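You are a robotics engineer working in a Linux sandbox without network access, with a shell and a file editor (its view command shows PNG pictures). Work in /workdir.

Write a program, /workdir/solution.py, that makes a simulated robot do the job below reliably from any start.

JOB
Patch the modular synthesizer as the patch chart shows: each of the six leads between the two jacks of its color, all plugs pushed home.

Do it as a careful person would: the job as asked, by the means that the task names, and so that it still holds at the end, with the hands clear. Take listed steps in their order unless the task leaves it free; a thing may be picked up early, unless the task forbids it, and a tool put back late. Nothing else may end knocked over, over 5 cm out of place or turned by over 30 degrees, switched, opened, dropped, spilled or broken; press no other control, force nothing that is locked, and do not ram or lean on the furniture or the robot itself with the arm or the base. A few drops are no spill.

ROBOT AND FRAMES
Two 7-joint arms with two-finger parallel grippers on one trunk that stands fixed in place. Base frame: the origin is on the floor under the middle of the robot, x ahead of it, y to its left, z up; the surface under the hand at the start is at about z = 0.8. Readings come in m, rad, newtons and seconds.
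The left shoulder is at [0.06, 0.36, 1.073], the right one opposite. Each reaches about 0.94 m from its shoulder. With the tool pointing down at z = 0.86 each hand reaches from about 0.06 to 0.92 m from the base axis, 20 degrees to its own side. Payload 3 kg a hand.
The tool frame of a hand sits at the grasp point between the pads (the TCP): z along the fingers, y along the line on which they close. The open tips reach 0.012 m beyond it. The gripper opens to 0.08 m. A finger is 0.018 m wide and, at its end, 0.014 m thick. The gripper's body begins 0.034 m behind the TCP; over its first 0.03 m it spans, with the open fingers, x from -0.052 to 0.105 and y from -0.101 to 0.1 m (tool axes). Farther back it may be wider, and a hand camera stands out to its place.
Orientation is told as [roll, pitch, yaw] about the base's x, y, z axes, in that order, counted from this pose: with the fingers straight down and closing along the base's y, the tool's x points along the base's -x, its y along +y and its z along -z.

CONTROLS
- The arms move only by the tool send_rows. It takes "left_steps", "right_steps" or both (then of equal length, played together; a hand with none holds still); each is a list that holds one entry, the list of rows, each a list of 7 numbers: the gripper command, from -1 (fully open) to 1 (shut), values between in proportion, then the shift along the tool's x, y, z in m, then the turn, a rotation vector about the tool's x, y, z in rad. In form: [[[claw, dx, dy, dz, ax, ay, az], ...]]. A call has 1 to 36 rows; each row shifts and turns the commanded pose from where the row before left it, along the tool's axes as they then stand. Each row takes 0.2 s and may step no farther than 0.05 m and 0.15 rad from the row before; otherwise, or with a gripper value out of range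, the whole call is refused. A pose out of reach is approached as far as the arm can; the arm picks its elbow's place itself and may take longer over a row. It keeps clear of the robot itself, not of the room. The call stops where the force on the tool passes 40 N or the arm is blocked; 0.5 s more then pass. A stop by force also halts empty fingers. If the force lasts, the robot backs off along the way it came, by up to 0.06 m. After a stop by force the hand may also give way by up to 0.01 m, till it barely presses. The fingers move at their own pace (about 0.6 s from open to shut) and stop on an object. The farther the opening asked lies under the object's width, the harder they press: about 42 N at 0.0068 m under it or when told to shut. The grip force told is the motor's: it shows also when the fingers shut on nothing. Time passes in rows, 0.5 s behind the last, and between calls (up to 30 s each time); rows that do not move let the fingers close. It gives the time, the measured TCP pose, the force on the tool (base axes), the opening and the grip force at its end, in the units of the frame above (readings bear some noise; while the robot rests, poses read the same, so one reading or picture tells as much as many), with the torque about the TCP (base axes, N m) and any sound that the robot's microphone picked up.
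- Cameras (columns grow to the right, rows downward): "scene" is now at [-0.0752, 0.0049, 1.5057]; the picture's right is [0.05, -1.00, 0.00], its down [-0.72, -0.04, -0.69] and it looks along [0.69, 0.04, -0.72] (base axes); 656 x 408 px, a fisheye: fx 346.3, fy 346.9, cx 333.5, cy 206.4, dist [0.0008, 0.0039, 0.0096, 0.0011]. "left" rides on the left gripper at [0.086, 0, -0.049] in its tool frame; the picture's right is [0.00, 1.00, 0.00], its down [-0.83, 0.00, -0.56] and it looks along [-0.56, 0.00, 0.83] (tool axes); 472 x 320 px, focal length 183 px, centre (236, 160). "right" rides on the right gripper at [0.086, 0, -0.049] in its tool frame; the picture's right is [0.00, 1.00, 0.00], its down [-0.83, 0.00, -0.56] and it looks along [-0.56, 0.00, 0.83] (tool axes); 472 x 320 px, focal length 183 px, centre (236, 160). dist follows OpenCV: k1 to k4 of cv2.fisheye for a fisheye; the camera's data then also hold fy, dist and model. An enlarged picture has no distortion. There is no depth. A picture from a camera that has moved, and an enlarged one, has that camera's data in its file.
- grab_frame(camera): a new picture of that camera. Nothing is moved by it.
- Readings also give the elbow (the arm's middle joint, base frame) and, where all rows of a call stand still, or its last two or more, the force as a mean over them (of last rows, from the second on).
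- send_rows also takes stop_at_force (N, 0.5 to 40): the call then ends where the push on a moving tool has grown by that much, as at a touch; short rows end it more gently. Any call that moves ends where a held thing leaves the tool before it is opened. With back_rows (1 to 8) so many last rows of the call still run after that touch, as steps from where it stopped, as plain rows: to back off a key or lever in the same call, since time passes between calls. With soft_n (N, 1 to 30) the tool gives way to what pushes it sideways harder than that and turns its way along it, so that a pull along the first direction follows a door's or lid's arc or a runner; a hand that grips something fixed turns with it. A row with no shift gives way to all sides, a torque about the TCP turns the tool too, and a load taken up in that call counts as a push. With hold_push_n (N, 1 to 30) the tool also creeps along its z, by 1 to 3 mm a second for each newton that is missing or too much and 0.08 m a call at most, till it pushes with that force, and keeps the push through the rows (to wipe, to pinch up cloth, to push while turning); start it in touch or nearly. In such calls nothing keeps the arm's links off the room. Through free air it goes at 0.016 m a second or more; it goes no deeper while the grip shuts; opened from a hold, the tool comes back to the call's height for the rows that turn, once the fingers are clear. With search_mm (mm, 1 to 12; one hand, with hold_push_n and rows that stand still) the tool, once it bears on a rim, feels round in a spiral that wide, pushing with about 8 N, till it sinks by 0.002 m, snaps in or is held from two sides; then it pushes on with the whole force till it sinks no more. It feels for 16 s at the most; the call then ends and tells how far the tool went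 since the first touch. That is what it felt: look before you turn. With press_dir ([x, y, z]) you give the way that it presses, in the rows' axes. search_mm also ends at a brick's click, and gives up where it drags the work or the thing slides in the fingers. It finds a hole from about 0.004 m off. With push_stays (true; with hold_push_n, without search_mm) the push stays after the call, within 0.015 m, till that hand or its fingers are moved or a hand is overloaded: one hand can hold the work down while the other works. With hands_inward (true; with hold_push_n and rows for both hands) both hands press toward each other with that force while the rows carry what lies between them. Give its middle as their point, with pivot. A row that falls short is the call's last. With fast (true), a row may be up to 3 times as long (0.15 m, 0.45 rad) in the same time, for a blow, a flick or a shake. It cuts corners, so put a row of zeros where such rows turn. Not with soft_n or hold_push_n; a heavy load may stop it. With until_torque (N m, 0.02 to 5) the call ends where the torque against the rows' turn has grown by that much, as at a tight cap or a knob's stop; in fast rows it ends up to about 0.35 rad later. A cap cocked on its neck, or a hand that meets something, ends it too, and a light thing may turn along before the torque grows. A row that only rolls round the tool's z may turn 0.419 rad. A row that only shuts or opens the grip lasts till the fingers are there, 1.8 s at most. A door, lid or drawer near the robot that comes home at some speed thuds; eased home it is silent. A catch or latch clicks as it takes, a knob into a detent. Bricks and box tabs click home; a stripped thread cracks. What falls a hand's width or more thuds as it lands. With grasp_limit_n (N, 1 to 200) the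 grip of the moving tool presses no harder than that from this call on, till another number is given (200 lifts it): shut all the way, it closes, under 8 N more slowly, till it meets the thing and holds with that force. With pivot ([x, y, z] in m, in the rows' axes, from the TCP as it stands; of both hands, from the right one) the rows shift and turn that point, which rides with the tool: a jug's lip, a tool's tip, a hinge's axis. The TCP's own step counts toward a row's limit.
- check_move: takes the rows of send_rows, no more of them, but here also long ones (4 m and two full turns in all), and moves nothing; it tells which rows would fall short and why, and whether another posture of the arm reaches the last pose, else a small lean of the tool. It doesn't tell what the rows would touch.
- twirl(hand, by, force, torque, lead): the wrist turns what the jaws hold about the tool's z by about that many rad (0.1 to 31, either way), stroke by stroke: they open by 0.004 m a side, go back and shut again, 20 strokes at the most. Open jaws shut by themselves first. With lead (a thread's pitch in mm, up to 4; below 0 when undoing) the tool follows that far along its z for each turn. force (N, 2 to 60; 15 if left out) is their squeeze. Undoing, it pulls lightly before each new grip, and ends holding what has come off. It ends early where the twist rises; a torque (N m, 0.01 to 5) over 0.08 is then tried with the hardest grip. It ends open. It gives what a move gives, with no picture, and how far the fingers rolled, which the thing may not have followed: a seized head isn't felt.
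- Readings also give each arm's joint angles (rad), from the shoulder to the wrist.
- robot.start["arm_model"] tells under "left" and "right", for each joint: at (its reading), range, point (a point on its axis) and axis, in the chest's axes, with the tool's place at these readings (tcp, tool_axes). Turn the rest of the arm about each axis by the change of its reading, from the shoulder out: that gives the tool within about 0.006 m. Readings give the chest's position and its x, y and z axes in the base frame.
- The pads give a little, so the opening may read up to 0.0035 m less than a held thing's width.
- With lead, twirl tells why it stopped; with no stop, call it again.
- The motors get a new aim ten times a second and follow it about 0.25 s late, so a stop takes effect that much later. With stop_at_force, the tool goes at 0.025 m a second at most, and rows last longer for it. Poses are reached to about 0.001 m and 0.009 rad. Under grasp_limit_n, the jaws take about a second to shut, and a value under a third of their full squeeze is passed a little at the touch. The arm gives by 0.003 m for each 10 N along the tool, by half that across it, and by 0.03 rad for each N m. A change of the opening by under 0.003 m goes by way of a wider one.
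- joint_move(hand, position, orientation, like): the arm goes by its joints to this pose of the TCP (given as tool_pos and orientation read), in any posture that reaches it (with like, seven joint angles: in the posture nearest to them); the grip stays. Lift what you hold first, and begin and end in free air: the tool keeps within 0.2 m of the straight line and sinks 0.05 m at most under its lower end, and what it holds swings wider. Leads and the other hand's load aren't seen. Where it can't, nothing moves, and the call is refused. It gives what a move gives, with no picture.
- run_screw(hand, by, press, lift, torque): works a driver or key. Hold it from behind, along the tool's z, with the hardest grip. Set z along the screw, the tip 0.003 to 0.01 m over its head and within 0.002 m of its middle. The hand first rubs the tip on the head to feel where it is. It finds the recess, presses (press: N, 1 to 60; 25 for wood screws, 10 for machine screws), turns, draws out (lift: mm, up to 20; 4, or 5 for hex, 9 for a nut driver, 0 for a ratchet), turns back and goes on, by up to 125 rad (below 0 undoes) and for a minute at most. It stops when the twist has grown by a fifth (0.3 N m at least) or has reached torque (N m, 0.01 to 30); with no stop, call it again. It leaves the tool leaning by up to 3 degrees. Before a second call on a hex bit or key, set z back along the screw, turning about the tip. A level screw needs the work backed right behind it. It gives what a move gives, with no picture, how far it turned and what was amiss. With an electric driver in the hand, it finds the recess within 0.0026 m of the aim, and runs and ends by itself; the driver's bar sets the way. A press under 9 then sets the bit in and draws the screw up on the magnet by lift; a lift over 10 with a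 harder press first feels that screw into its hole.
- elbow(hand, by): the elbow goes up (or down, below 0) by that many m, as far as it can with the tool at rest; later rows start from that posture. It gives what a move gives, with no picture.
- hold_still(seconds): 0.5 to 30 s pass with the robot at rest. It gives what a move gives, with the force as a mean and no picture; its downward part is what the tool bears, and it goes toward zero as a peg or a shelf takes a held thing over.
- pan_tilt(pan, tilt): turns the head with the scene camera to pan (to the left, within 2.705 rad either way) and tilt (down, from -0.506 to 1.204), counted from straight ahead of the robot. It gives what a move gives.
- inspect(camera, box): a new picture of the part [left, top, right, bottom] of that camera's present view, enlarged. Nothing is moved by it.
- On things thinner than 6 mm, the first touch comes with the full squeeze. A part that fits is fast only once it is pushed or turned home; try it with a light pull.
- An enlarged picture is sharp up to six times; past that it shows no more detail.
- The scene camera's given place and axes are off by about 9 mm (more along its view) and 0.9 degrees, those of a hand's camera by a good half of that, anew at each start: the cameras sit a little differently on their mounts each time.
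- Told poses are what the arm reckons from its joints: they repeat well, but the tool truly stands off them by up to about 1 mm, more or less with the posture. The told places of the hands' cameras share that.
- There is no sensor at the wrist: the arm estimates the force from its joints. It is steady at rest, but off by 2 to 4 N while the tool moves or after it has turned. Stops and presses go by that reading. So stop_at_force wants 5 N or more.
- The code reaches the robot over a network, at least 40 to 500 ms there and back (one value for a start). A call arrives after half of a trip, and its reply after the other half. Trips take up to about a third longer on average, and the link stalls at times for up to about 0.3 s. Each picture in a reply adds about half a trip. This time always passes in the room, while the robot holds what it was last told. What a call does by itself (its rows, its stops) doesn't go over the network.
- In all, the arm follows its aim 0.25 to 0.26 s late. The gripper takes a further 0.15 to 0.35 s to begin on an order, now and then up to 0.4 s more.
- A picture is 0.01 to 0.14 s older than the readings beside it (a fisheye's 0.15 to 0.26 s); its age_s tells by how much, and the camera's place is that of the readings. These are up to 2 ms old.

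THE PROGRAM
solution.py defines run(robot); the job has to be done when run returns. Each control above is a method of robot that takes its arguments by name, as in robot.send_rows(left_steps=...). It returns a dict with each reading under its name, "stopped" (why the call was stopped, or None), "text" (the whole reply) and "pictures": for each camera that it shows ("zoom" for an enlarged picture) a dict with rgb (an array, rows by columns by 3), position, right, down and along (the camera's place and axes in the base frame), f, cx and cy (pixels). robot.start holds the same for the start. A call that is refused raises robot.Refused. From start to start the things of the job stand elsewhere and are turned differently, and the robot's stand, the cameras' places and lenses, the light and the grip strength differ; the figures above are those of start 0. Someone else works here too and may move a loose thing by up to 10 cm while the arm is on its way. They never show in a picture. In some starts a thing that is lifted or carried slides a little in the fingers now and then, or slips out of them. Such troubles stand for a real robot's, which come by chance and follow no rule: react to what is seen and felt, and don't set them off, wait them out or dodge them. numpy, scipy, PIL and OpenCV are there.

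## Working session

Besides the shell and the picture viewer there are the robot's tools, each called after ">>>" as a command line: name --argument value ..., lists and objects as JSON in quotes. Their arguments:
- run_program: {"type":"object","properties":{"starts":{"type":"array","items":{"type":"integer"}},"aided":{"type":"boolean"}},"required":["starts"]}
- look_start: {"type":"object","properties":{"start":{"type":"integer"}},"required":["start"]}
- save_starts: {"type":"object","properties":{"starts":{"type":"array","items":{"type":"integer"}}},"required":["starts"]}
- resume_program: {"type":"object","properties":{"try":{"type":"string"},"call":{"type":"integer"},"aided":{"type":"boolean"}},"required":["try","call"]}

Start 0 reads:
t: 0.0
left_tool_pos: [0.5503, 0.3046, 1.0895]
left_orientation: [0.0, 0.0, -0.002]
left_ft_force: [0.0, 0.0, 0.0]
left_moment: [0.0, 0.0, 0.0]
left_finger_gap: 0.0801
left_finger_force: 0.0
left_joint angles: [0.045, -0.176, 0.065, 2.222, 0.012, 1.096, 0.101]
left_elbow: [0.086, 0.3539, 1.3989]
right_tool_pos: [0.6191, -0.1731, 1.1005]
right_orientation: [0.0, 0.0, 0.0]
right_ft_force: [0.0, 0.0, 0.0]
right_moment: [0.0, 0.0, 0.0]
right_finger_gap: 0.0801
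right_finger_force: 0.0
right_joint angles: [0.236, 0.106, 0.091, 1.859, -0.01, 1.178, 0.33]
right_elbow: [0.17, -0.326, 1.3791]
chest position: [0.0002, 0.0001, 1.0729]
chest axes: [[1.0, -0.0004, 0.0], [0.0004, 1.0, 0.0], [0.0, 0.0, 1.0]]
head pan, tilt: [0.054, 0.81]
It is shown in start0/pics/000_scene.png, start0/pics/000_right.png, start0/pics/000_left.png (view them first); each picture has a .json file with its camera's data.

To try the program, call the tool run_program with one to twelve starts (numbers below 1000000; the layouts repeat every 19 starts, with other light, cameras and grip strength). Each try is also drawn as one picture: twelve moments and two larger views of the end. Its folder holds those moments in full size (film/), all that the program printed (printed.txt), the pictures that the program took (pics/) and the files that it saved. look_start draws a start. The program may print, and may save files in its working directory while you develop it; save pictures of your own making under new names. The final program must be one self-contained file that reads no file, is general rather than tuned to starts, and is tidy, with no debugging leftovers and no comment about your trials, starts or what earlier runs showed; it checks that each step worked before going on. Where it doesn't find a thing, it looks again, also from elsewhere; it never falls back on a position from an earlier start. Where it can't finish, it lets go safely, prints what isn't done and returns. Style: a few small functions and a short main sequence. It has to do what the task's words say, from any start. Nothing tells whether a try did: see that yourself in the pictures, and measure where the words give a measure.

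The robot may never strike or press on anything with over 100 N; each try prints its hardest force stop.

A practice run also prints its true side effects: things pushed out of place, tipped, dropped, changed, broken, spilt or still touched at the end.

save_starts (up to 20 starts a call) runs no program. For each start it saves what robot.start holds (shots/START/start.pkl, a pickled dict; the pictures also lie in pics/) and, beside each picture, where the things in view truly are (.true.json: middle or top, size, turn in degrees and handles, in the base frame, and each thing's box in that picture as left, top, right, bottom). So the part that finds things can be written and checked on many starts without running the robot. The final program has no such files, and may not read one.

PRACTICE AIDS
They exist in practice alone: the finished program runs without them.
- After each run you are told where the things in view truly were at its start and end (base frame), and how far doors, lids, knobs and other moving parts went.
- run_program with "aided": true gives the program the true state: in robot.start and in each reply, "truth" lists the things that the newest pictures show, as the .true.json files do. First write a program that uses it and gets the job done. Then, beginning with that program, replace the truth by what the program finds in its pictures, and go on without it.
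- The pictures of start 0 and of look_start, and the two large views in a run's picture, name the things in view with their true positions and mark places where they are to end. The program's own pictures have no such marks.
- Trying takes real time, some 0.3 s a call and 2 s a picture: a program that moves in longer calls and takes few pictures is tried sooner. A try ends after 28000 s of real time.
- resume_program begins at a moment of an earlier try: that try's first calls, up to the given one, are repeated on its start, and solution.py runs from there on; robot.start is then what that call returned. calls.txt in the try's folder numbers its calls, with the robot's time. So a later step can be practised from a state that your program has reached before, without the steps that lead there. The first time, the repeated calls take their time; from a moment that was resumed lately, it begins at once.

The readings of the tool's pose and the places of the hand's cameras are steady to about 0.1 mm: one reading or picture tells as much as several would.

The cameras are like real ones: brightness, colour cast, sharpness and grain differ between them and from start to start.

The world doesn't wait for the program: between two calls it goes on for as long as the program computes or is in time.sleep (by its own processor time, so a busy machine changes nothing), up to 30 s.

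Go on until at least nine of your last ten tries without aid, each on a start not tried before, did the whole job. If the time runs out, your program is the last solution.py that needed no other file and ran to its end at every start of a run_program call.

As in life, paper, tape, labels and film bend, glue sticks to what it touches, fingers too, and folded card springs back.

```bash
cd /workdir; ls -laR . | head -50; cat start0/pics/*.json; nproc; free -g; python3 -c "import cv2, scipy, numpy; print(cv2.__version__, scipy.__version__, numpy.__version__)"; python3 --version
```

```text
.:
total 16
drwxr-xr-x  4 agent agent 4096 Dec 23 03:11 .
drwxr-xr-x 22 root  root  4096 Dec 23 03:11 ..
drwxr-xr-x  2 agent agent 4096 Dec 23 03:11 pics
drwxr-xr-x  3 agent agent 4096 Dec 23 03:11 start0

./pics:
total 8
drwxr-xr-x 2 agent agent 4096 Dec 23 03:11 .
drwxr-xr-x 4 agent agent 4096 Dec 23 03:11 ..

./start0:
total 12
drwxr-xr-x 3 agent agent 4096 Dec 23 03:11 .
drwxr-xr-x 4 agent agent 4096 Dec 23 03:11 ..
drwxr-xr-x 2 agent agent 4096 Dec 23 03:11 pics

./start0/pics:
total 892
drwxr-xr-x 2 agent agent   4096 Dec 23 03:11 .
drwxr-xr-x 3 agent agent   4096 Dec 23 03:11 ..
-rw-r--r-- 1 agent agent    193 Jan  1  1970 000_left.json
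-rw-r--r-- 1 agent agent 253229 Jan  1  1970 000_left.png
-rw-r--r-- 1 agent agent    197 Jan  1  1970 000_right.json
-rw-r--r-- 1 agent agent 238541 Jan  1  1970 000_right.png
-rw-r--r-- 1 agent agent    274 Jan  1  1970 000_scene.json
-rw-r--r-- 1 agent agent 393891 Jan  1  1970 000_scene.png
{"position": [0.4641, 0.3042, 1.1382], "right": [0.0025, 1.0, 0.0], "down": [0.8274, -0.0021, 0.5616], "along": [0.5616, -0.0014, -0.8274], "f": 183.0, "cx": 236.0, "cy": 160.0, "age_s": 0.098}{"position": [0.5322, -0.173, 1.1492], "right": [0.0006, 1.0, -0.0003], "down": [0.8274, -0.0003, 0.5617], "along": [0.5617, -0.0006, -0.8274], "f": 183.0, "cx": 236.0, "cy": 160.0, "age_s": 0.103}{"position": [-0.0752, 0.0049, 1.5057], "right": [0.0541, -0.9985, 0.0], "down": [-0.7236, -0.0392, -0.6891], "along": [0.6881, 0.0373, -0.7246], "f": 346.3, "cx": 333.5, "cy": 206.4, "fy": 346.9, "dist": [0.0008, 0.0039, 0.0096, 0.0011], "model": "fisheye", "age_s": 0.206}2
               total        used        free      shared  buff/cache   available
Mem:               3           0           3           0           0           3
Swap:              0           0           0
4.12.0 1.16.1 2.3.5
Python 3.13.15
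```

View /workdir/start0/pics/000_scene.png

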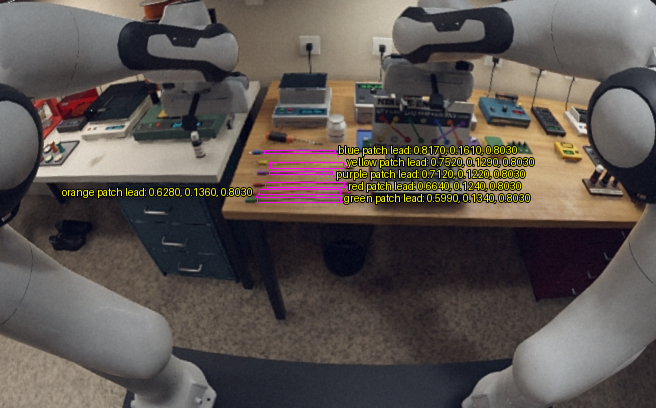

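View /workdir/start0/pics/000_right.png

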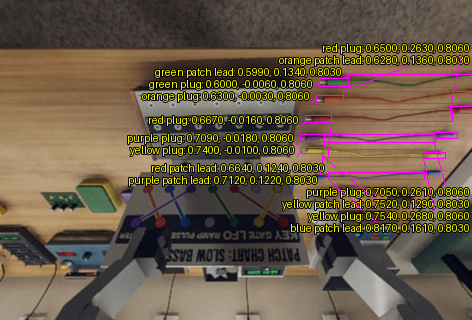

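View /workdir/start0/pics/000_left.png

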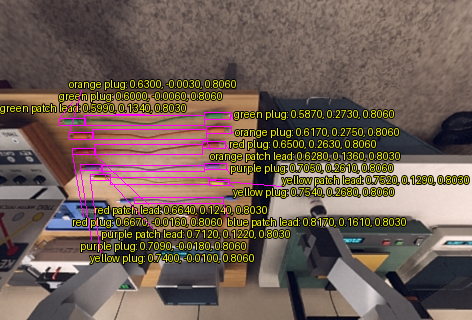

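>>> save_starts --starts '[0,1,2,3,4,5,6,7,8,9,10,11,12,13,14,15,16,17,18]'

```text
shots/0: start.pkl, pics/000_scene.true.json, pics/000_right.true.json, pics/000_left.true.json
shots/1: start.pkl, pics/000_scene.true.json, pics/000_right.true.json, pics/000_left.true.json
shots/2: start.pkl, pics/000_scene.true.json, pics/000_right.true.json, pics/000_left.true.json
shots/3: start.pkl, pics/000_scene.true.json, pics/000_right.true.json, pics/000_left.true.json
shots/4: start.pkl, pics/000_scene.true.json, pics/000_right.true.json, pics/000_left.true.json
shots/5: start.pkl, pics/000_scene.true.json, pics/000_right.true.json, pics/000_left.true.json
shots/6: start.pkl, pics/000_scene.true.json, pics/000_right.true.json, pics/000_left.true.json
shots/7: start.pkl, pics/000_scene.true.json, pics/000_right.true.json, pics/000_left.true.json
shots/8: start.pkl, pics/000_scene.true.json, pics/000_right.true.json, pics/000_left.true.json
shots/9: start.pkl, pics/000_scene.true.json, pics/000_right.true.json, pics/000_left.true.json
shots/10: start.pkl, pics/000_scene.true.json, pics/000_right.true.json, pics/000_left.true.json
shots/11: start.pkl, pics/000_scene.true.json, pics/000_right.true.json, pics/000_left.true.json
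shots/12: start.pkl, pics/000_scene.true.json, pics/000_right.true.json, pics/000_left.true.json
shots/13: start.pkl, pics/000_scene.true.json, pics/000_right.true.json, pics/000_left.true.json
shots/14: start.pkl, pics/000_scene.true.json, pics/000_right.true.json, pics/000_left.true.json
shots/15: start.pkl, pics/000_scene.true.json, pics/000_right.true.json, pics/000_left.true.json
shots/16: start.pkl, pics/000_scene.true.json, pics/000_right.true.json, pics/000_left.true.json
shots/17: start.pkl, pics/000_scene.true.json, pics/000_right.true.json, pics/000_left.true.json
shots/18: start.pkl, pics/000_scene.true.json, pics/000_right.true.json, pics/000_left.true.json
```

>>> look_start --start 1

```text
t: 0.0
left_tool_pos: [0.5081, 0.3765, 1.1128]
left_orientation: [0.0, 0.0, -0.002]
left_ft_force: [0.0, 0.0, 0.0]
left_moment: [0.0, 0.0, 0.0]
left_finger_gap: 0.08
left_finger_force: 0.0
left_joint angles: [-0.002, -0.33, -0.033, 2.314, -0.012, 1.159, -0.03]
left_elbow: [0.0361, 0.3629, 1.399]
right_tool_pos: [0.533, -0.1959, 1.1347]
right_orientation: [0.0, 0.0, -0.002]
right_ft_force: [0.0, 0.0, 0.0]
right_moment: [0.0, 0.0, 0.0]
right_finger_gap: 0.08
right_finger_force: 0.1
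right_joint angles: [0.23, -0.182, 0.098, 2.108, 0.019, 1.215, 0.321]
right_elbow: [0.081, -0.3472, 1.399]
chest position: [-0.0001, 0.0001, 1.073]
chest axes: [[1.0, -0.0004, 0.0], [0.0004, 1.0, 0.0], [0.0, 0.0, 1.0]]
head pan, tilt: [0.051, 0.813]
pictures: runs/002_start1/pics/000_scene.png, runs/002_start1/pics/000_right.png, runs/002_start1/pics/000_left.png
```

```bash
cd /workdir; ls -R shots/0; cat shots/0/pics/*.true.json; python3 -c "
import pickle
d=pickle.load(open('shots/0/start.pkl','rb'))
for k,v in d.items():
    if k=='pictures':
        for c,p in v.items(): print(c,{a:(b.shape if a=='rgb' else b) for a,b in p.items()})
    else: print(repr(k),v)
"
```

```text
shots/0:
pics
start.pkl

shots/0/pics:
000_left.json
000_left.png
000_left.true.json
000_right.json
000_right.png
000_right.true.json
000_scene.json
000_scene.png
000_scene.true.json
{"time_s": 0.0, "things": [{"name": "green patch lead", "centre": [0.599, 0.134, 0.803], "corners": [[0.599, 0.017, 0.806], [0.599, 0.017, 0.806], [0.588, 0.25, 0.806], [0.588, 0.25, 0.806]], "top_z": 0.806, "box": [84, 115, 204, 125]}, {"name": "green plug", "centre": [0.587, 0.273, 0.806], "size": [0.012, 0.012, 0.049], "yaw": -177.0, "tilt": 90, "foot_top_z": [0.8, 0.812], "box": [204, 112, 230, 119]}, {"name": "green plug", "centre": [0.6, -0.006, 0.806], "size": [0.012, 0.012, 0.049], "yaw": -177.0, "tilt": 90, "foot_top_z": [0.8, 0.812], "box": [59, 118, 85, 125]}, {"name": "orange patch lead", "centre": [0.628, 0.136, 0.803], "corners": [[0.629, 0.019, 0.806], [0.629, 0.019, 0.806], [0.618, 0.253, 0.806], [0.618, 0.253, 0.806]], "top_z": 0.806, "box": [92, 129, 206, 139]}, {"name": "orange plug", "centre": [0.617, 0.275, 0.806], "size": [0.012, 0.012, 0.049], "yaw": -177.0, "tilt": 90, "foot_top_z": [0.8, 0.812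], "box": [206, 126, 231, 133]}, {"name": "orange plug", "centre": [0.63, -0.003, 0.806], "size": [0.012, 0.012, 0.049], "yaw": -177.0, "tilt": 90, "foot_top_z": [0.8, 0.812], "box": [69, 132, 93, 139]}, {"name": "red patch lead", "centre": [0.664, 0.124, 0.803], "corners": [[0.666, 0.007, 0.806], [0.666, 0.007, 0.806], [0.652, 0.24, 0.806], [0.652, 0.24, 0.806]], "top_z": 0.806, "box": [94, 144, 202, 154]}, {"name": "red plug", "centre": [0.65, 0.263, 0.806], "size": [0.012, 0.012, 0.049], "yaw": -176.0, "tilt": 90, "foot_top_z": [0.8, 0.812], "box": [202, 141, 225, 148]}, {"name": "red plug", "centre": [0.667, -0.016, 0.806], "size": [0.012, 0.012, 0.049], "yaw": -176.0, "tilt": 90, "foot_top_z": [0.8, 0.812], "box": [72, 148, 95, 154]}, {"name": "purple patch lead", "centre": [0.712, 0.122, 0.803], "corners": [[0.709, 0.005, 0.806], [0.709, 0.005, 0.806], [0.705, 0.239, 0.806], [0.705, 0.239, 0.806]], "top_z": 0.806, "box": [101, 165, 204, 171]}, {"name": "purple plug", "centre": [0.705, 0.261, 0.806], "size": [0.012, 0.012, 0.049], "yaw": -179.0, "tilt": 90, "foot_top_z": [0.8, 0.812], "box": [204, 163, 226, 169]}, {"name": "purple plug", "centre": [0.709, -0.018, 0.806], "size": [0.012, 0.012, 0.049], "yaw": -179.0, "tilt": 90, "foot_top_z": [0.8, 0.812], "box": [80, 164, 102, 170]}, {"name": "yellow patch lead", "centre": [0.752, 0.129, 0.803], "corners": [[0.741, 0.012, 0.806], [0.753, 0.246, 0.806], [0.753, 0.246, 0.806], [0.741, 0.012, 0.806]], "top_z": 0.806, "box": [110, 177, 209, 184]}, {"name": "yellow plug", "centre": [0.754, 0.268, 0.806], "size": [0.012, 0.012, 0.049], "yaw": 177.0, "tilt": 90, "foot_top_z": [0.8, 0.812], "box": [209, 179, 229, 185]}, {"name": "yellow plug", "centre": [0.74, -0.01, 0.806], "size": [0.012, 0.012, 0.049], "yaw": 177.0, "tilt":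 90, "foot_top_z": [0.8, 0.812], "box": [90, 174, 110, 180]}, {"name": "blue patch lead", "centre": [0.817, 0.161, 0.803], "corners": [[0.817, 0.043, 0.806], [0.817, 0.043, 0.806], [0.806, 0.277, 0.806], [0.806, 0.277, 0.806]], "top_z": 0.806, "box": [134, 197, 223, 203]}]}{"time_s": 0.0, "things": [{"name": "green patch lead", "centre": [0.599, 0.134, 0.803], "corners": [[0.599, 0.017, 0.806], [0.599, 0.017, 0.806], [0.588, 0.25, 0.806], [0.588, 0.25, 0.806]], "top_z": 0.806, "box": [348, 74, 472, 87]}, {"name": "green plug", "centre": [0.587, 0.273, 0.806], "size": [0.012, 0.012, 0.049], "yaw": -177.0, "tilt": 90, "foot_top_z": [0.8, 0.812]}, {"name": "green plug", "centre": [0.6, -0.006, 0.806], "size": [0.012, 0.012, 0.049], "yaw": -177.0, "tilt": 90, "foot_top_z": [0.8, 0.812], "box": [319, 78, 348, 86]}, {"name": "orange patch lead", "centre": [0.628, 0.136, 0.803], "corners": [[0.629, 0.019, 0.806], [0.629, 0.019, 0.806], [0.618, 0.253, 0.806], [0.618, 0.253, 0.806]], "top_z": 0.806, "box": [343, 91, 472, 103]}, {"name": "orange plug", "centre": [0.617, 0.275, 0.806], "size": [0.012, 0.012, 0.049], "yaw": -177.0, "tilt": 90, "foot_top_z": [0.8, 0.812]}, {"name": "orange plug", "centre": [0.63, -0.003, 0.806], "size": [0.012, 0.012, 0.049], "yaw": -177.0, "tilt": 90, "foot_top_z": [0.8, 0.812], "box": [316, 95, 343, 103]}, {"name": "red patch lead", "centre": [0.664, 0.124, 0.803], "corners": [[0.666, 0.007, 0.806], [0.666, 0.007, 0.806], [0.652, 0.24, 0.806], [0.652, 0.24, 0.806]], "top_z": 0.806, "box": [331, 109, 452, 121]}, {"name": "red plug", "centre": [0.65, 0.263, 0.806], "size": [0.012, 0.012, 0.049], "yaw": -176.0, "tilt": 90, "foot_top_z": [0.8, 0.812], "box": [450, 106, 472, 113]}, {"name": "red plug", "centre": [0.667, -0.016, 0.806], "size": [0.012, 0.012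, 0.049], "yaw": -176.0, "tilt": 90, "foot_top_z": [0.8, 0.812], "box": [305, 115, 331, 122]}, {"name": "purple patch lead", "centre": [0.712, 0.122, 0.803], "corners": [[0.709, 0.005, 0.806], [0.709, 0.005, 0.806], [0.705, 0.239, 0.806], [0.705, 0.239, 0.806]], "top_z": 0.806, "box": [324, 134, 435, 142]}, {"name": "purple plug", "centre": [0.705, 0.261, 0.806], "size": [0.012, 0.012, 0.049], "yaw": -179.0, "tilt": 90, "foot_top_z": [0.8, 0.812], "box": [433, 132, 457, 138]}, {"name": "purple plug", "centre": [0.709, -0.018, 0.806], "size": [0.012, 0.012, 0.049], "yaw": -179.0, "tilt": 90, "foot_top_z": [0.8, 0.812], "box": [300, 134, 324, 141]}, {"name": "yellow patch lead", "centre": [0.752, 0.129, 0.803], "corners": [[0.741, 0.012, 0.806], [0.753, 0.246, 0.806], [0.753, 0.246, 0.806], [0.741, 0.012, 0.806]], "top_z": 0.806, "box": [323, 149, 425, 157]}, {"name": "yellow plug", "centre": [0.754, 0.268, 0.806], "size": [0.012, 0.012, 0.049], "yaw": 177.0, "tilt": 90, "foot_top_z": [0.8, 0.812], "box": [423, 152, 445, 158]}, {"name": "yellow plug", "centre": [0.74, -0.01, 0.806], "size": [0.012, 0.012, 0.049], "yaw": 177.0, "tilt": 90, "foot_top_z": [0.8, 0.812], "box": [301, 147, 323, 153]}, {"name": "blue patch lead", "centre": [0.817, 0.161, 0.803], "corners": [[0.817, 0.043, 0.806], [0.817, 0.043, 0.806], [0.806, 0.277, 0.806], [0.806, 0.277, 0.806]], "top_z": 0.806, "box": [328, 172, 424, 179]}]}{"time_s": 0.0, "things": [{"name": "green patch lead", "centre": [0.599, 0.134, 0.803], "corners": [[0.599, 0.017, 0.806], [0.599, 0.017, 0.806], [0.588, 0.25, 0.806], [0.588, 0.25, 0.806]], "top_z": 0.806, "box": [257, 197, 340, 202]}, {"name": "green plug", "centre": [0.587, 0.273, 0.806], "size": [0.012, 0.012, 0.049], "yaw": -177.0, "tilt": 90, "foot_top_z": [0.8, 0.812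]}, {"name": "green plug", "centre": [0.6, -0.006, 0.806], "size": [0.012, 0.012, 0.049], "yaw": -177.0, "tilt": 90, "foot_top_z": [0.8, 0.812]}, {"name": "orange patch lead", "centre": [0.628, 0.136, 0.803], "corners": [[0.629, 0.019, 0.806], [0.629, 0.019, 0.806], [0.618, 0.253, 0.806], [0.618, 0.253, 0.806]], "top_z": 0.806, "box": [259, 189, 340, 194]}, {"name": "orange plug", "centre": [0.617, 0.275, 0.806], "size": [0.012, 0.012, 0.049], "yaw": -177.0, "tilt": 90, "foot_top_z": [0.8, 0.812]}, {"name": "orange plug", "centre": [0.63, -0.003, 0.806], "size": [0.012, 0.012, 0.049], "yaw": -177.0, "tilt": 90, "foot_top_z": [0.8, 0.812]}, {"name": "red patch lead", "centre": [0.664, 0.124, 0.803], "corners": [[0.666, 0.007, 0.806], [0.666, 0.007, 0.806], [0.652, 0.24, 0.806], [0.652, 0.24, 0.806]], "top_z": 0.806, "box": [265, 182, 344, 187]}, {"name": "red plug", "centre": [0.65, 0.263, 0.806], "size": [0.012, 0.012, 0.049], "yaw": -176.0, "tilt": 90, "foot_top_z": [0.8, 0.812]}, {"name": "red plug", "centre": [0.667, -0.016, 0.806], "size": [0.012, 0.012, 0.049], "yaw": -176.0, "tilt": 90, "foot_top_z": [0.8, 0.812]}, {"name": "purple patch lead", "centre": [0.712, 0.122, 0.803], "corners": [[0.709, 0.005, 0.806], [0.709, 0.005, 0.806], [0.705, 0.239, 0.806], [0.705, 0.239, 0.806]], "top_z": 0.806, "box": [269, 171, 332, 174]}, {"name": "purple plug", "centre": [0.705, 0.261, 0.806], "size": [0.012, 0.012, 0.049], "yaw": -179.0, "tilt": 90, "foot_top_z": [0.8, 0.812]}, {"name": "purple plug", "centre": [0.709, -0.018, 0.806], "size": [0.012, 0.012, 0.049], "yaw": -179.0, "tilt": 90, "foot_top_z": [0.8, 0.812]}, {"name": "yellow patch lead", "centre": [0.752, 0.129, 0.803], "corners": [[0.741, 0.012, 0.806], [0.753, 0.246, 0.806], [0.753, 0.246, 0.806], [0.741, 0.012,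 0.806]], "top_z": 0.806, "box": [270, 162, 343, 168]}, {"name": "yellow plug", "centre": [0.754, 0.268, 0.806], "size": [0.012, 0.012, 0.049], "yaw": 177.0, "tilt": 90, "foot_top_z": [0.8, 0.812]}, {"name": "yellow plug", "centre": [0.74, -0.01, 0.806], "size": [0.012, 0.012, 0.049], "yaw": 177.0, "tilt": 90, "foot_top_z": [0.8, 0.812]}, {"name": "blue patch lead", "centre": [0.817, 0.161, 0.803], "corners": [[0.817, 0.043, 0.806], [0.817, 0.043, 0.806], [0.806, 0.277, 0.806], [0.806, 0.277, 0.806]], "top_z": 0.806, "box": [264, 150, 334, 153]}]}'stopped' None
'text' t: 0.0
left_tool_pos: [0.5503, 0.3046, 1.0895]
left_orientation: [0.0, 0.0, -0.002]
left_ft_force: [0.0, 0.0, 0.0]
left_moment: [0.0, 0.0, 0.0]
left_finger_gap: 0.0801
left_finger_force: 0.0
left_joint angles: [0.045, -0.176, 0.065, 2.222, 0.012, 1.096, 0.101]
left_elbow: [0.086, 0.3539, 1.3989]
right_tool_pos: [0.6191, -0.1731, 1.1005]
right_orientation: [0.0, 0.0, 0.0]
right_ft_force: [0.0, 0.0, 0.0]
right_moment: [0.0, 0.0, 0.0]
right_finger_gap: 0.0801
right_finger_force: 0.0
right_joint angles: [0.236, 0.106, 0.091, 1.859, -0.01, 1.178, 0.33]
right_elbow: [0.17, -0.326, 1.3791]
chest position: [0.0002, 0.0001, 1.0729]
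chest axes: [[1.0, -0.0004, 0.0], [0.0004, 1.0, 0.0], [0.0, 0.0, 1.0]]
head pan, tilt: [0.054, 0.81]
't' 0.0
'left_tool_pos' [0.5503, 0.3046, 1.0895]
'left_orientation' [0.0, 0.0, -0.002]
'left_ft_force' [0.0, 0.0, 0.0]
'left_moment' [0.0, 0.0, 0.0]
'left_finger_gap' 0.0801
'left_finger_force' 0.0
'left_joint angles' [0.045, -0.176, 0.065, 2.222, 0.012, 1.096, 0.101]
'left_elbow' [0.086, 0.3539, 1.3989]
'right_tool_pos' [0.6191, -0.1731, 1.1005]
'right_orientation' [0.0, 0.0, 0.0]
'right_ft_force' [0.0, 0.0, 0.0]
'right_moment' [0.0, 0.0, 0.0]
'right_finger_gap' 0.0801
'right_finger_force' 0.0
'right_joint angles' [0.236, 0.106, 0.091, 1.859, -0.01, 1.178, 0.33]
'right_elbow' [0.17, -0.326, 1.3791]
'chest position' [0.0002, 0.0001, 1.0729]
'chest axes' [[1.0, -0.0004, 0.0], [0.0004, 1.0, 0.0], [0.0, 0.0, 1.0]]
'head pan, tilt' [0.054, 0.81]
scene {'position': array([-0.0752,  0.0049,  1.5057]), 'right': array([ 0.0541, -0.9985,  0.    ]), 'down': array([-0.7236, -0.0392, -0.6891]), 'along': array([ 0.6881,  0.0373, -0.7246]), 'f': 346.3, 'cx': 333.5, 'cy': 206.4, 'fy': 346.9, 'dist': array([0.0008, 0.0039, 0.0096, 0.0011]), 'model': 'fisheye', 'age_s': 0.206, 'rgb': (408, 656, 3)}
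right {'position': array([ 0.5322, -0.173 ,  1.1492]), 'right': array([ 6.e-04,  1.e+00, -3.e-04]), 'down': array([ 8.274e-01, -3.000e-04,  5.617e-01]), 'along': array([ 5.617e-01, -6.000e-04, -8.274e-01]), 'f': 183.0, 'cx': 236.0, 'cy': 160.0, 'age_s': 0.103, 'rgb': (320, 472, 3)}
left {'position': array([0.4641, 0.3042, 1.1382]), 'right': array([0.0025, 1.    , 0.    ]), 'down': array([ 0.8274, -0.0021,  0.5616]), 'along': array([ 0.5616, -0.0014, -0.8274]), 'f': 183.0, 'cx': 236.0, 'cy': 160.0, 'age_s': 0.098, 'rgb': (320, 472, 3)}
'arm_model' {'left': {'at': [0.04468, -0.17628, 0.06423, 2.22146, 0.01292, 1.09607, 0.10071], 'range': [[-2.86234, 2.86234], [-1.72788, 1.72788], [-2.86234, 2.86234], [0.10472, 3.03687], [-2.86234, 2.86234], [-0.57596, 3.12414], [-3.64774, 2.07694]], 'point': [[0.06, 0.36, 0.0], [0.06, 0.36, 0.0], [0.0046, 0.3625, 0.3111], [0.0854, 0.3536, 0.3255], [0.4625, 0.3138, 0.2234], [0.4625, 0.3138, 0.2234], [0.5501, 0.3048, 0.1164]], 'axis': [[0.0, 0.0, -1.0], [0.0447, 0.999, 0.0], [0.1752, -0.0078, -0.9845], [0.1078, 0.9941, 0.0113], [-0.8848, 0.0907, 0.4571], [0.1019, 0.9948, -0.0002], [0.0, 0.0002, 1.0]], 'slides': [False, False, False, False, False, False, False], 'tcp': [0.5501, 0.3048, 0.0164], 'tool_axes': [[-1.0, 0.0014, 0.0], [0.0014, 1.0, -0.0002], [0.0, -0.0002, -1.0]]}, 'right': {'at': [0.23614, 0.10629, 0.09041, 1.85825, -0.01065, 1.1774, 0.32987], 'range': [[-2.86234, 2.86234], [-1.72788, 1.72788], [-2.86234, 2.86234], [0.10472, 3.03687], [-2.86234, 2.86234], [-0.57596, 3.12414], [-3.64774, 2.07694]], 'point': [[0.06, -0.36, 0.0], [0.06, -0.36, 0.0], [0.0926, -0.3522, 0.3142], [0.1703, -0.3258, 0.3055], [0.536, -0.2015, 0.2346], [0.536, -0.2015, 0.2346], [0.6193, -0.173, 0.1276]], 'axis': [[0.0, 0.0, 1.0], [-0.234, 0.9722, 0.0], [0.1031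, 0.0248, 0.9944], [-0.3202, 0.9473, 0.0096], [0.8739, 0.2993, -0.3832], [-0.3241, 0.946, -0.0002], [0.0002, -0.0001, -1.0]], 'slides': [False, False, False, False, False, False, False], 'tcp': [0.6193, -0.173, 0.0276], 'tool_axes': [[-1.0, -0.0002, -0.0002], [-0.0003, 1.0, -0.0001], [0.0002, -0.0001, -1.0]]}}
```

```bash
cd /workdir; mkdir -p my; cat > mont.py <<'E'
import sys, cv2, numpy as np
def mont(files, out, cols=3, scale=1.0, rot=False):
    ims=[cv2.imread(f) if isinstance(f,str) else f for f in files]
    ims=[cv2.resize(i,None,fx=scale,fy=scale,interpolation=cv2.INTER_CUBIC if scale>1 else cv2.INTER_AREA) for i in ims]
    if rot: ims=[i[::-1,::-1].copy() for i in ims]
    h=max(i.shape[0] for i in ims); w=max(i.shape[1] for i in ims)
    rows=(len(ims)+cols-1)//cols
    M=np.zeros((rows*h,cols*w,3),np.uint8)
    for k,i in enumerate(ims):
        i=i.copy()
        if isinstance(files[k],str): cv2.putText(i,files[k][-34:],(3,12),0,0.4,(0,255,255),1)
        M[k//cols*h:k//cols*h+i.shape[0],k%cols*w:k%cols*w+i.shape[1]]=i
    cv2.imwrite(out,M)
if __name__=='__main__':
    mont(sys.argv[4:],sys.argv[1],int(sys.argv[2]),float(sys.argv[3]))
E
python3 mont.py my/a.png 3 1 shots/{1,2,3,4,5,6,7,8,9}/pics/000_scene.png
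python3 mont.py my/b.png 3 1 shots/{10,11,12,13,14,15,16,17,18}/pics/000_scene.png
python3 - <<'E'
import json,pickle
for s in range(19):
    d=pickle.load(open(f'/workdir/shots/{s}/start.pkl','rb'))
    T={}
    for c in ['scene','left','right']:
        for t in json.load(open(f'/workdir/shots/{s}/pics/000_{c}.true.json'))['things']:
            T[(t['name'],tuple(t['centre']))]=t
    print(s,d['left_tool_pos'],d['right_tool_pos'])
    print('   ',[(k[0],k[1],t.get('yaw')) for k,t in T.items() if 'lead' not in k[0] and 'plug' not in k[0]])
    print('   ',[(k[0][:2],k[1][:2],t.get('yaw')) for k,t in T.items() if 'plug' in k[0]], set(k[1][2] for k in T))
E
```

```text
0 [0.5503, 0.3046, 1.0895] [0.6191, -0.1731, 1.1005]
    []
    [('gr', (0.587, 0.273), -177.0), ('gr', (0.6, -0.006), -177.0), ('or', (0.617, 0.275), -177.0), ('or', (0.63, -0.003), -177.0), ('re', (0.65, 0.263), -176.0), ('re', (0.667, -0.016), -176.0), ('pu', (0.705, 0.261), -179.0), ('pu', (0.709, -0.018), -179.0), ('ye', (0.754, 0.268), 177.0), ('ye', (0.74, -0.01), 177.0)] {0.803, 0.806}
1 [0.5081, 0.3765, 1.1128] [0.533, -0.1959, 1.1347]
    []
    [('gr', (0.553, 0.269), -179.0), ('gr', (0.556, -0.01), -179.0), ('or', (0.594, 0.294), 179.0), ('or', (0.59, 0.015), 179.0), ('re', (0.631, 0.254), 180.0), ('re', (0.631, -0.025), 180.0), ('pu', (0.66, 0.268), 180.0), ('pu', (0.66, -0.011), 180.0), ('ye', (0.699, 0.295), -180.0), ('ye', (0.7, 0.016), -180.0)] {0.803, 0.806}
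2 [0.4066, 0.3403, 1.088] [0.6321, -0.1058, 1.1308]
    []
    [('gr', (0.547, 0.325), -179.0), ('gr', (0.553, 0.046), -179.0), ('or', (0.588, 0.318), 180.0), ('or', (0.588, 0.039), 180.0), ('re', (0.624, 0.324), 180.0), ('re', (0.624, 0.045), 180.0), ('pu', (0.66, 0.318), 180.0), ('pu', (0.66, 0.039), 180.0), ('ye', (0.694, 0.299), 179.0), ('ye', (0.688, 0.02), 179.0)] {0.803, 0.806}
3 [0.5516, 0.248, 1.071] [0.4836, -0.2365, 1.1412]
    []
    [('gr', (0.587, 0.196), 177.0), ('gr', (0.575, -0.083), 177.0), ('or', (0.619, 0.177), -175.0), ('or', (0.642, -0.102), -175.0), ('re', (0.675, 0.185), -179.0), ('re', (0.682, -0.094), -179.0), ('pu', (0.71, 0.168), 180.0), ('pu', (0.71, -0.111), 180.0), ('ye', (0.742, 0.202), -180.0), ('ye', (0.743, -0.077), -180.0)] {0.803, 0.806}
4 [0.5409, 0.298, 1.1102] [0.5654, -0.2346, 1.1616]
    []
    [('gr', (0.554, 0.211), 175.0), ('gr', (0.528, -0.067), 175.0), ('or', (0.591, 0.215), 177.0), ('or', (0.577, -0.063), 177.0), ('re', (0.626, 0.176), 177.0), ('re', (0.61, -0.102), 177.0), ('pu', (0.657, 0.212), 179.0), ('pu', (0.654, -0.067), 179.0), ('ye', (0.696, 0.219), 178.0), ('ye', (0.685, -0.059), 178.0)] {0.803, 0.806}
5 [0.5647, 0.2204, 1.0632] [0.5981, -0.1778, 1.0867]
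    []
    [('gr', (0.531, 0.208), 179.0), ('gr', (0.528, -0.071), 179.0), ('or', (0.576, 0.207), 180.0), ('or', (0.574, -0.072), 180.0), ('re', (0.605, 0.2), -175.0), ('re', (0.628, -0.078), -175.0), ('pu', (0.663, 0.192), 179.0), ('pu', (0.659, -0.087), 179.0), ('ye', (0.702, 0.21), 180.0), ('ye', (0.699, -0.069), 180.0)] {0.803, 0.806}
6 [0.4875, 0.1765, 1.0961] [0.5953, -0.3366, 1.1137]
    []
    [('gr', (0.634, 0.089), 178.0), ('gr', (0.625, -0.189), 178.0), ('or', (0.691, 0.096), 178.0), ('or', (0.68, -0.183), 178.0), ('re', (0.722, 0.102), -178.0), ('re', (0.73, -0.177), -178.0), ('pu', (0.762, 0.144), 179.0), ('pu', (0.759, -0.135), 179.0), ('ye', (0.798, 0.112), 179.0), ('ye', (0.792, -0.167), 179.0)] {0.803, 0.806}
7 [0.5765, 0.2709, 1.0685] [0.4767, -0.219, 1.0595]
    []
    [('gr', (0.576, 0.187), -174.0), ('gr', (0.603, -0.091), -174.0), ('or', (0.629, 0.171), -179.0), ('or', (0.635, -0.108), -179.0), ('re', (0.683, 0.166), 179.0), ('re', (0.676, -0.113), 179.0), ('pu', (0.71, 0.168), 180.0), ('pu', (0.71, -0.111), 180.0), ('ye', (0.754, 0.154), 179.0), ('ye', (0.751, -0.125), 179.0)] {0.803, 0.806}
8 [0.4906, 0.2228, 1.1338] [0.6151, -0.1918, 1.1102]
    []
    [('gr', (0.557, 0.249), 180.0), ('gr', (0.556, -0.03), 180.0), ('or', (0.588, 0.218), 180.0), ('or', (0.588, -0.061), 180.0), ('re', (0.621, 0.22), -179.0), ('re', (0.625, -0.059), -179.0), ('pu', (0.666, 0.215), 178.0), ('pu', (0.654, -0.064), 178.0), ('ye', (0.696, 0.224), 180.0), ('ye', (0.696, -0.055), 180.0)] {0.803, 0.806}
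9 [0.4851, 0.1815, 1.1277] [0.524, -0.2659, 1.0641]
    []
    [('gr', (0.588, 0.142), 179.0), ('gr', (0.581, -0.137), 179.0), ('or', (0.625, 0.183), -180.0), ('or', (0.626, -0.096), -180.0), ('re', (0.659, 0.194), -176.0), ('re', (0.678, -0.085), -176.0), ('pu', (0.71, 0.168), -180.0), ('pu', (0.71, -0.11), 180.0), ('ye', (0.746, 0.174), -180.0), ('ye', (0.746, -0.104), 180.0)] {0.803, 0.806}
10 [0.5336, 0.2784, 1.1195] [0.6725, -0.1753, 1.1384]
    []
    [('gr', (0.609, 0.285), 177.0), ('gr', (0.596, 0.006), 177.0), ('or', (0.646, 0.256), -180.0), ('or', (0.647, -0.023), -180.0), ('re', (0.674, 0.303), -179.0), ('re', (0.68, 0.024), -179.0), ('pu', (0.71, 0.268), 180.0), ('pu', (0.71, -0.011), 180.0), ('ye', (0.749, 0.265), 179.0), ('ye', (0.742, -0.014), 179.0)] {0.803, 0.806}
11 [0.4686, 0.2219, 1.1359] [0.5068, -0.2548, 1.1008]
    []
    [('gr', (0.597, 0.143), 179.0), ('gr', (0.59, -0.136), 179.0), ('or', (0.628, 0.151), 179.0), ('or', (0.624, -0.128), 179.0), ('re', (0.663, 0.164), 179.0), ('re', (0.657, -0.115), 179.0), ('pu', (0.703, 0.133), 180.0), ('pu', (0.702, -0.146), 180.0), ('ye', (0.753, 0.183), 179.0), ('ye', (0.746, -0.096), 179.0)] {0.803, 0.806}
12 [0.5585, 0.3972, 1.1418] [0.6004, -0.1821, 1.0664]
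    []
    [('gr', (0.546, 0.293), 178.0), ('gr', (0.536, 0.014), 178.0), ('or', (0.58, 0.259), -180.0), ('or', (0.58, -0.02), -180.0), ('re', (0.618, 0.254), 179.0), ('re', (0.615, -0.025), 179.0), ('pu', (0.663, 0.282), 179.0), ('pu', (0.658, 0.003), 179.0), ('ye', (0.697, 0.3), 179.0), ('ye', (0.694, 0.021), 179.0)] {0.803, 0.806}
13 [0.5119, 0.1582, 1.1141] [0.5384, -0.2002, 1.0781]
    []
    [('gr', (0.535, 0.14), 179.0), ('gr', (0.529, -0.139), 179.0), ('or', (0.575, 0.16), 178.0), ('or', (0.565, -0.119), 178.0), ('re', (0.622, 0.189), 177.0), ('re', (0.608, -0.089), 177.0), ('pu', (0.658, 0.184), -180.0), ('pu', (0.661, -0.095), -180.0), ('ye', (0.696, 0.175), 179.0), ('ye', (0.69, -0.103), 179.0)] {0.803, 0.806}
14 [0.501, 0.1795, 1.1223] [0.5392, -0.2661, 1.1406]
    []
    [('gr', (0.635, 0.155), -180.0), ('gr', (0.635, -0.124), -180.0), ('or', (0.668, 0.168), -175.0), ('or', (0.693, -0.11), -175.0), ('re', (0.7, 0.182), -175.0), ('re', (0.726, -0.096), -175.0), ('pu', (0.762, 0.18), 179.0), ('pu', (0.758, -0.099), 179.0), ('ye', (0.792, 0.166), -179.0), ('ye', (0.795, -0.113), -179.0)] {0.803, 0.806}
15 [0.5953, 0.364, 1.0953] [0.4969, -0.1573, 1.0741]
    []
    [('gr', (0.553, 0.256), 175.0), ('gr', (0.528, -0.022), 175.0), ('or', (0.584, 0.252), -178.0), ('or', (0.592, -0.027), -178.0), ('re', (0.63, 0.22), 178.0), ('re', (0.622, -0.059), 178.0), ('pu', (0.664, 0.21), -179.0), ('pu', (0.668, -0.069), -179.0), ('ye', (0.696, 0.224), 180.0), ('ye', (0.696, -0.055), 180.0)] {0.803, 0.806}
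16 [0.5862, 0.2436, 1.1245] [0.5863, -0.3117, 1.0982]
    []
    [('gr', (0.653, 0.204), 180.0), ('gr', (0.653, -0.075), 180.0), ('or', (0.691, 0.194), 179.0), ('or', (0.685, -0.085), 179.0), ('re', (0.726, 0.168), 179.0), ('re', (0.722, -0.111), 179.0), ('pu', (0.758, 0.197), 179.0), ('pu', (0.754, -0.082), 179.0), ('ye', (0.788, 0.126), 180.0), ('ye', (0.786, -0.153), 179.0)] {0.803, 0.806}
17 [0.5443, 0.1915, 1.133] [0.5689, -0.3387, 1.1507]
    []
    [('gr', (0.649, 0.155), 180.0), ('gr', (0.647, -0.124), 180.0), ('or', (0.68, 0.09), -178.0), ('or', (0.689, -0.189), -178.0), ('re', (0.715, 0.109), -178.0), ('re', (0.726, -0.169), -178.0), ('pu', (0.763, 0.128), 179.0), ('pu', (0.756, -0.151), 179.0), ('ye', (0.796, 0.124), -180.0), ('ye', (0.796, -0.154), 180.0)] {0.803, 0.806}
18 [0.4813, 0.2481, 1.152] [0.5204, -0.1321, 1.1199]
    []
    [('gr', (0.579, 0.267), -175.0), ('gr', (0.602, -0.012), -175.0), ('or', (0.644, 0.298), 179.0), ('or', (0.64, 0.019), 179.0), ('re', (0.677, 0.276), 179.0), ('re', (0.674, -0.003), 179.0), ('pu', (0.715, 0.264), 177.0), ('pu', (0.702, -0.015), 177.0), ('ye', (0.814, 0.29), 180.0), ('ye', (0.813, 0.011), 180.0)] {0.803, 0.806}
```

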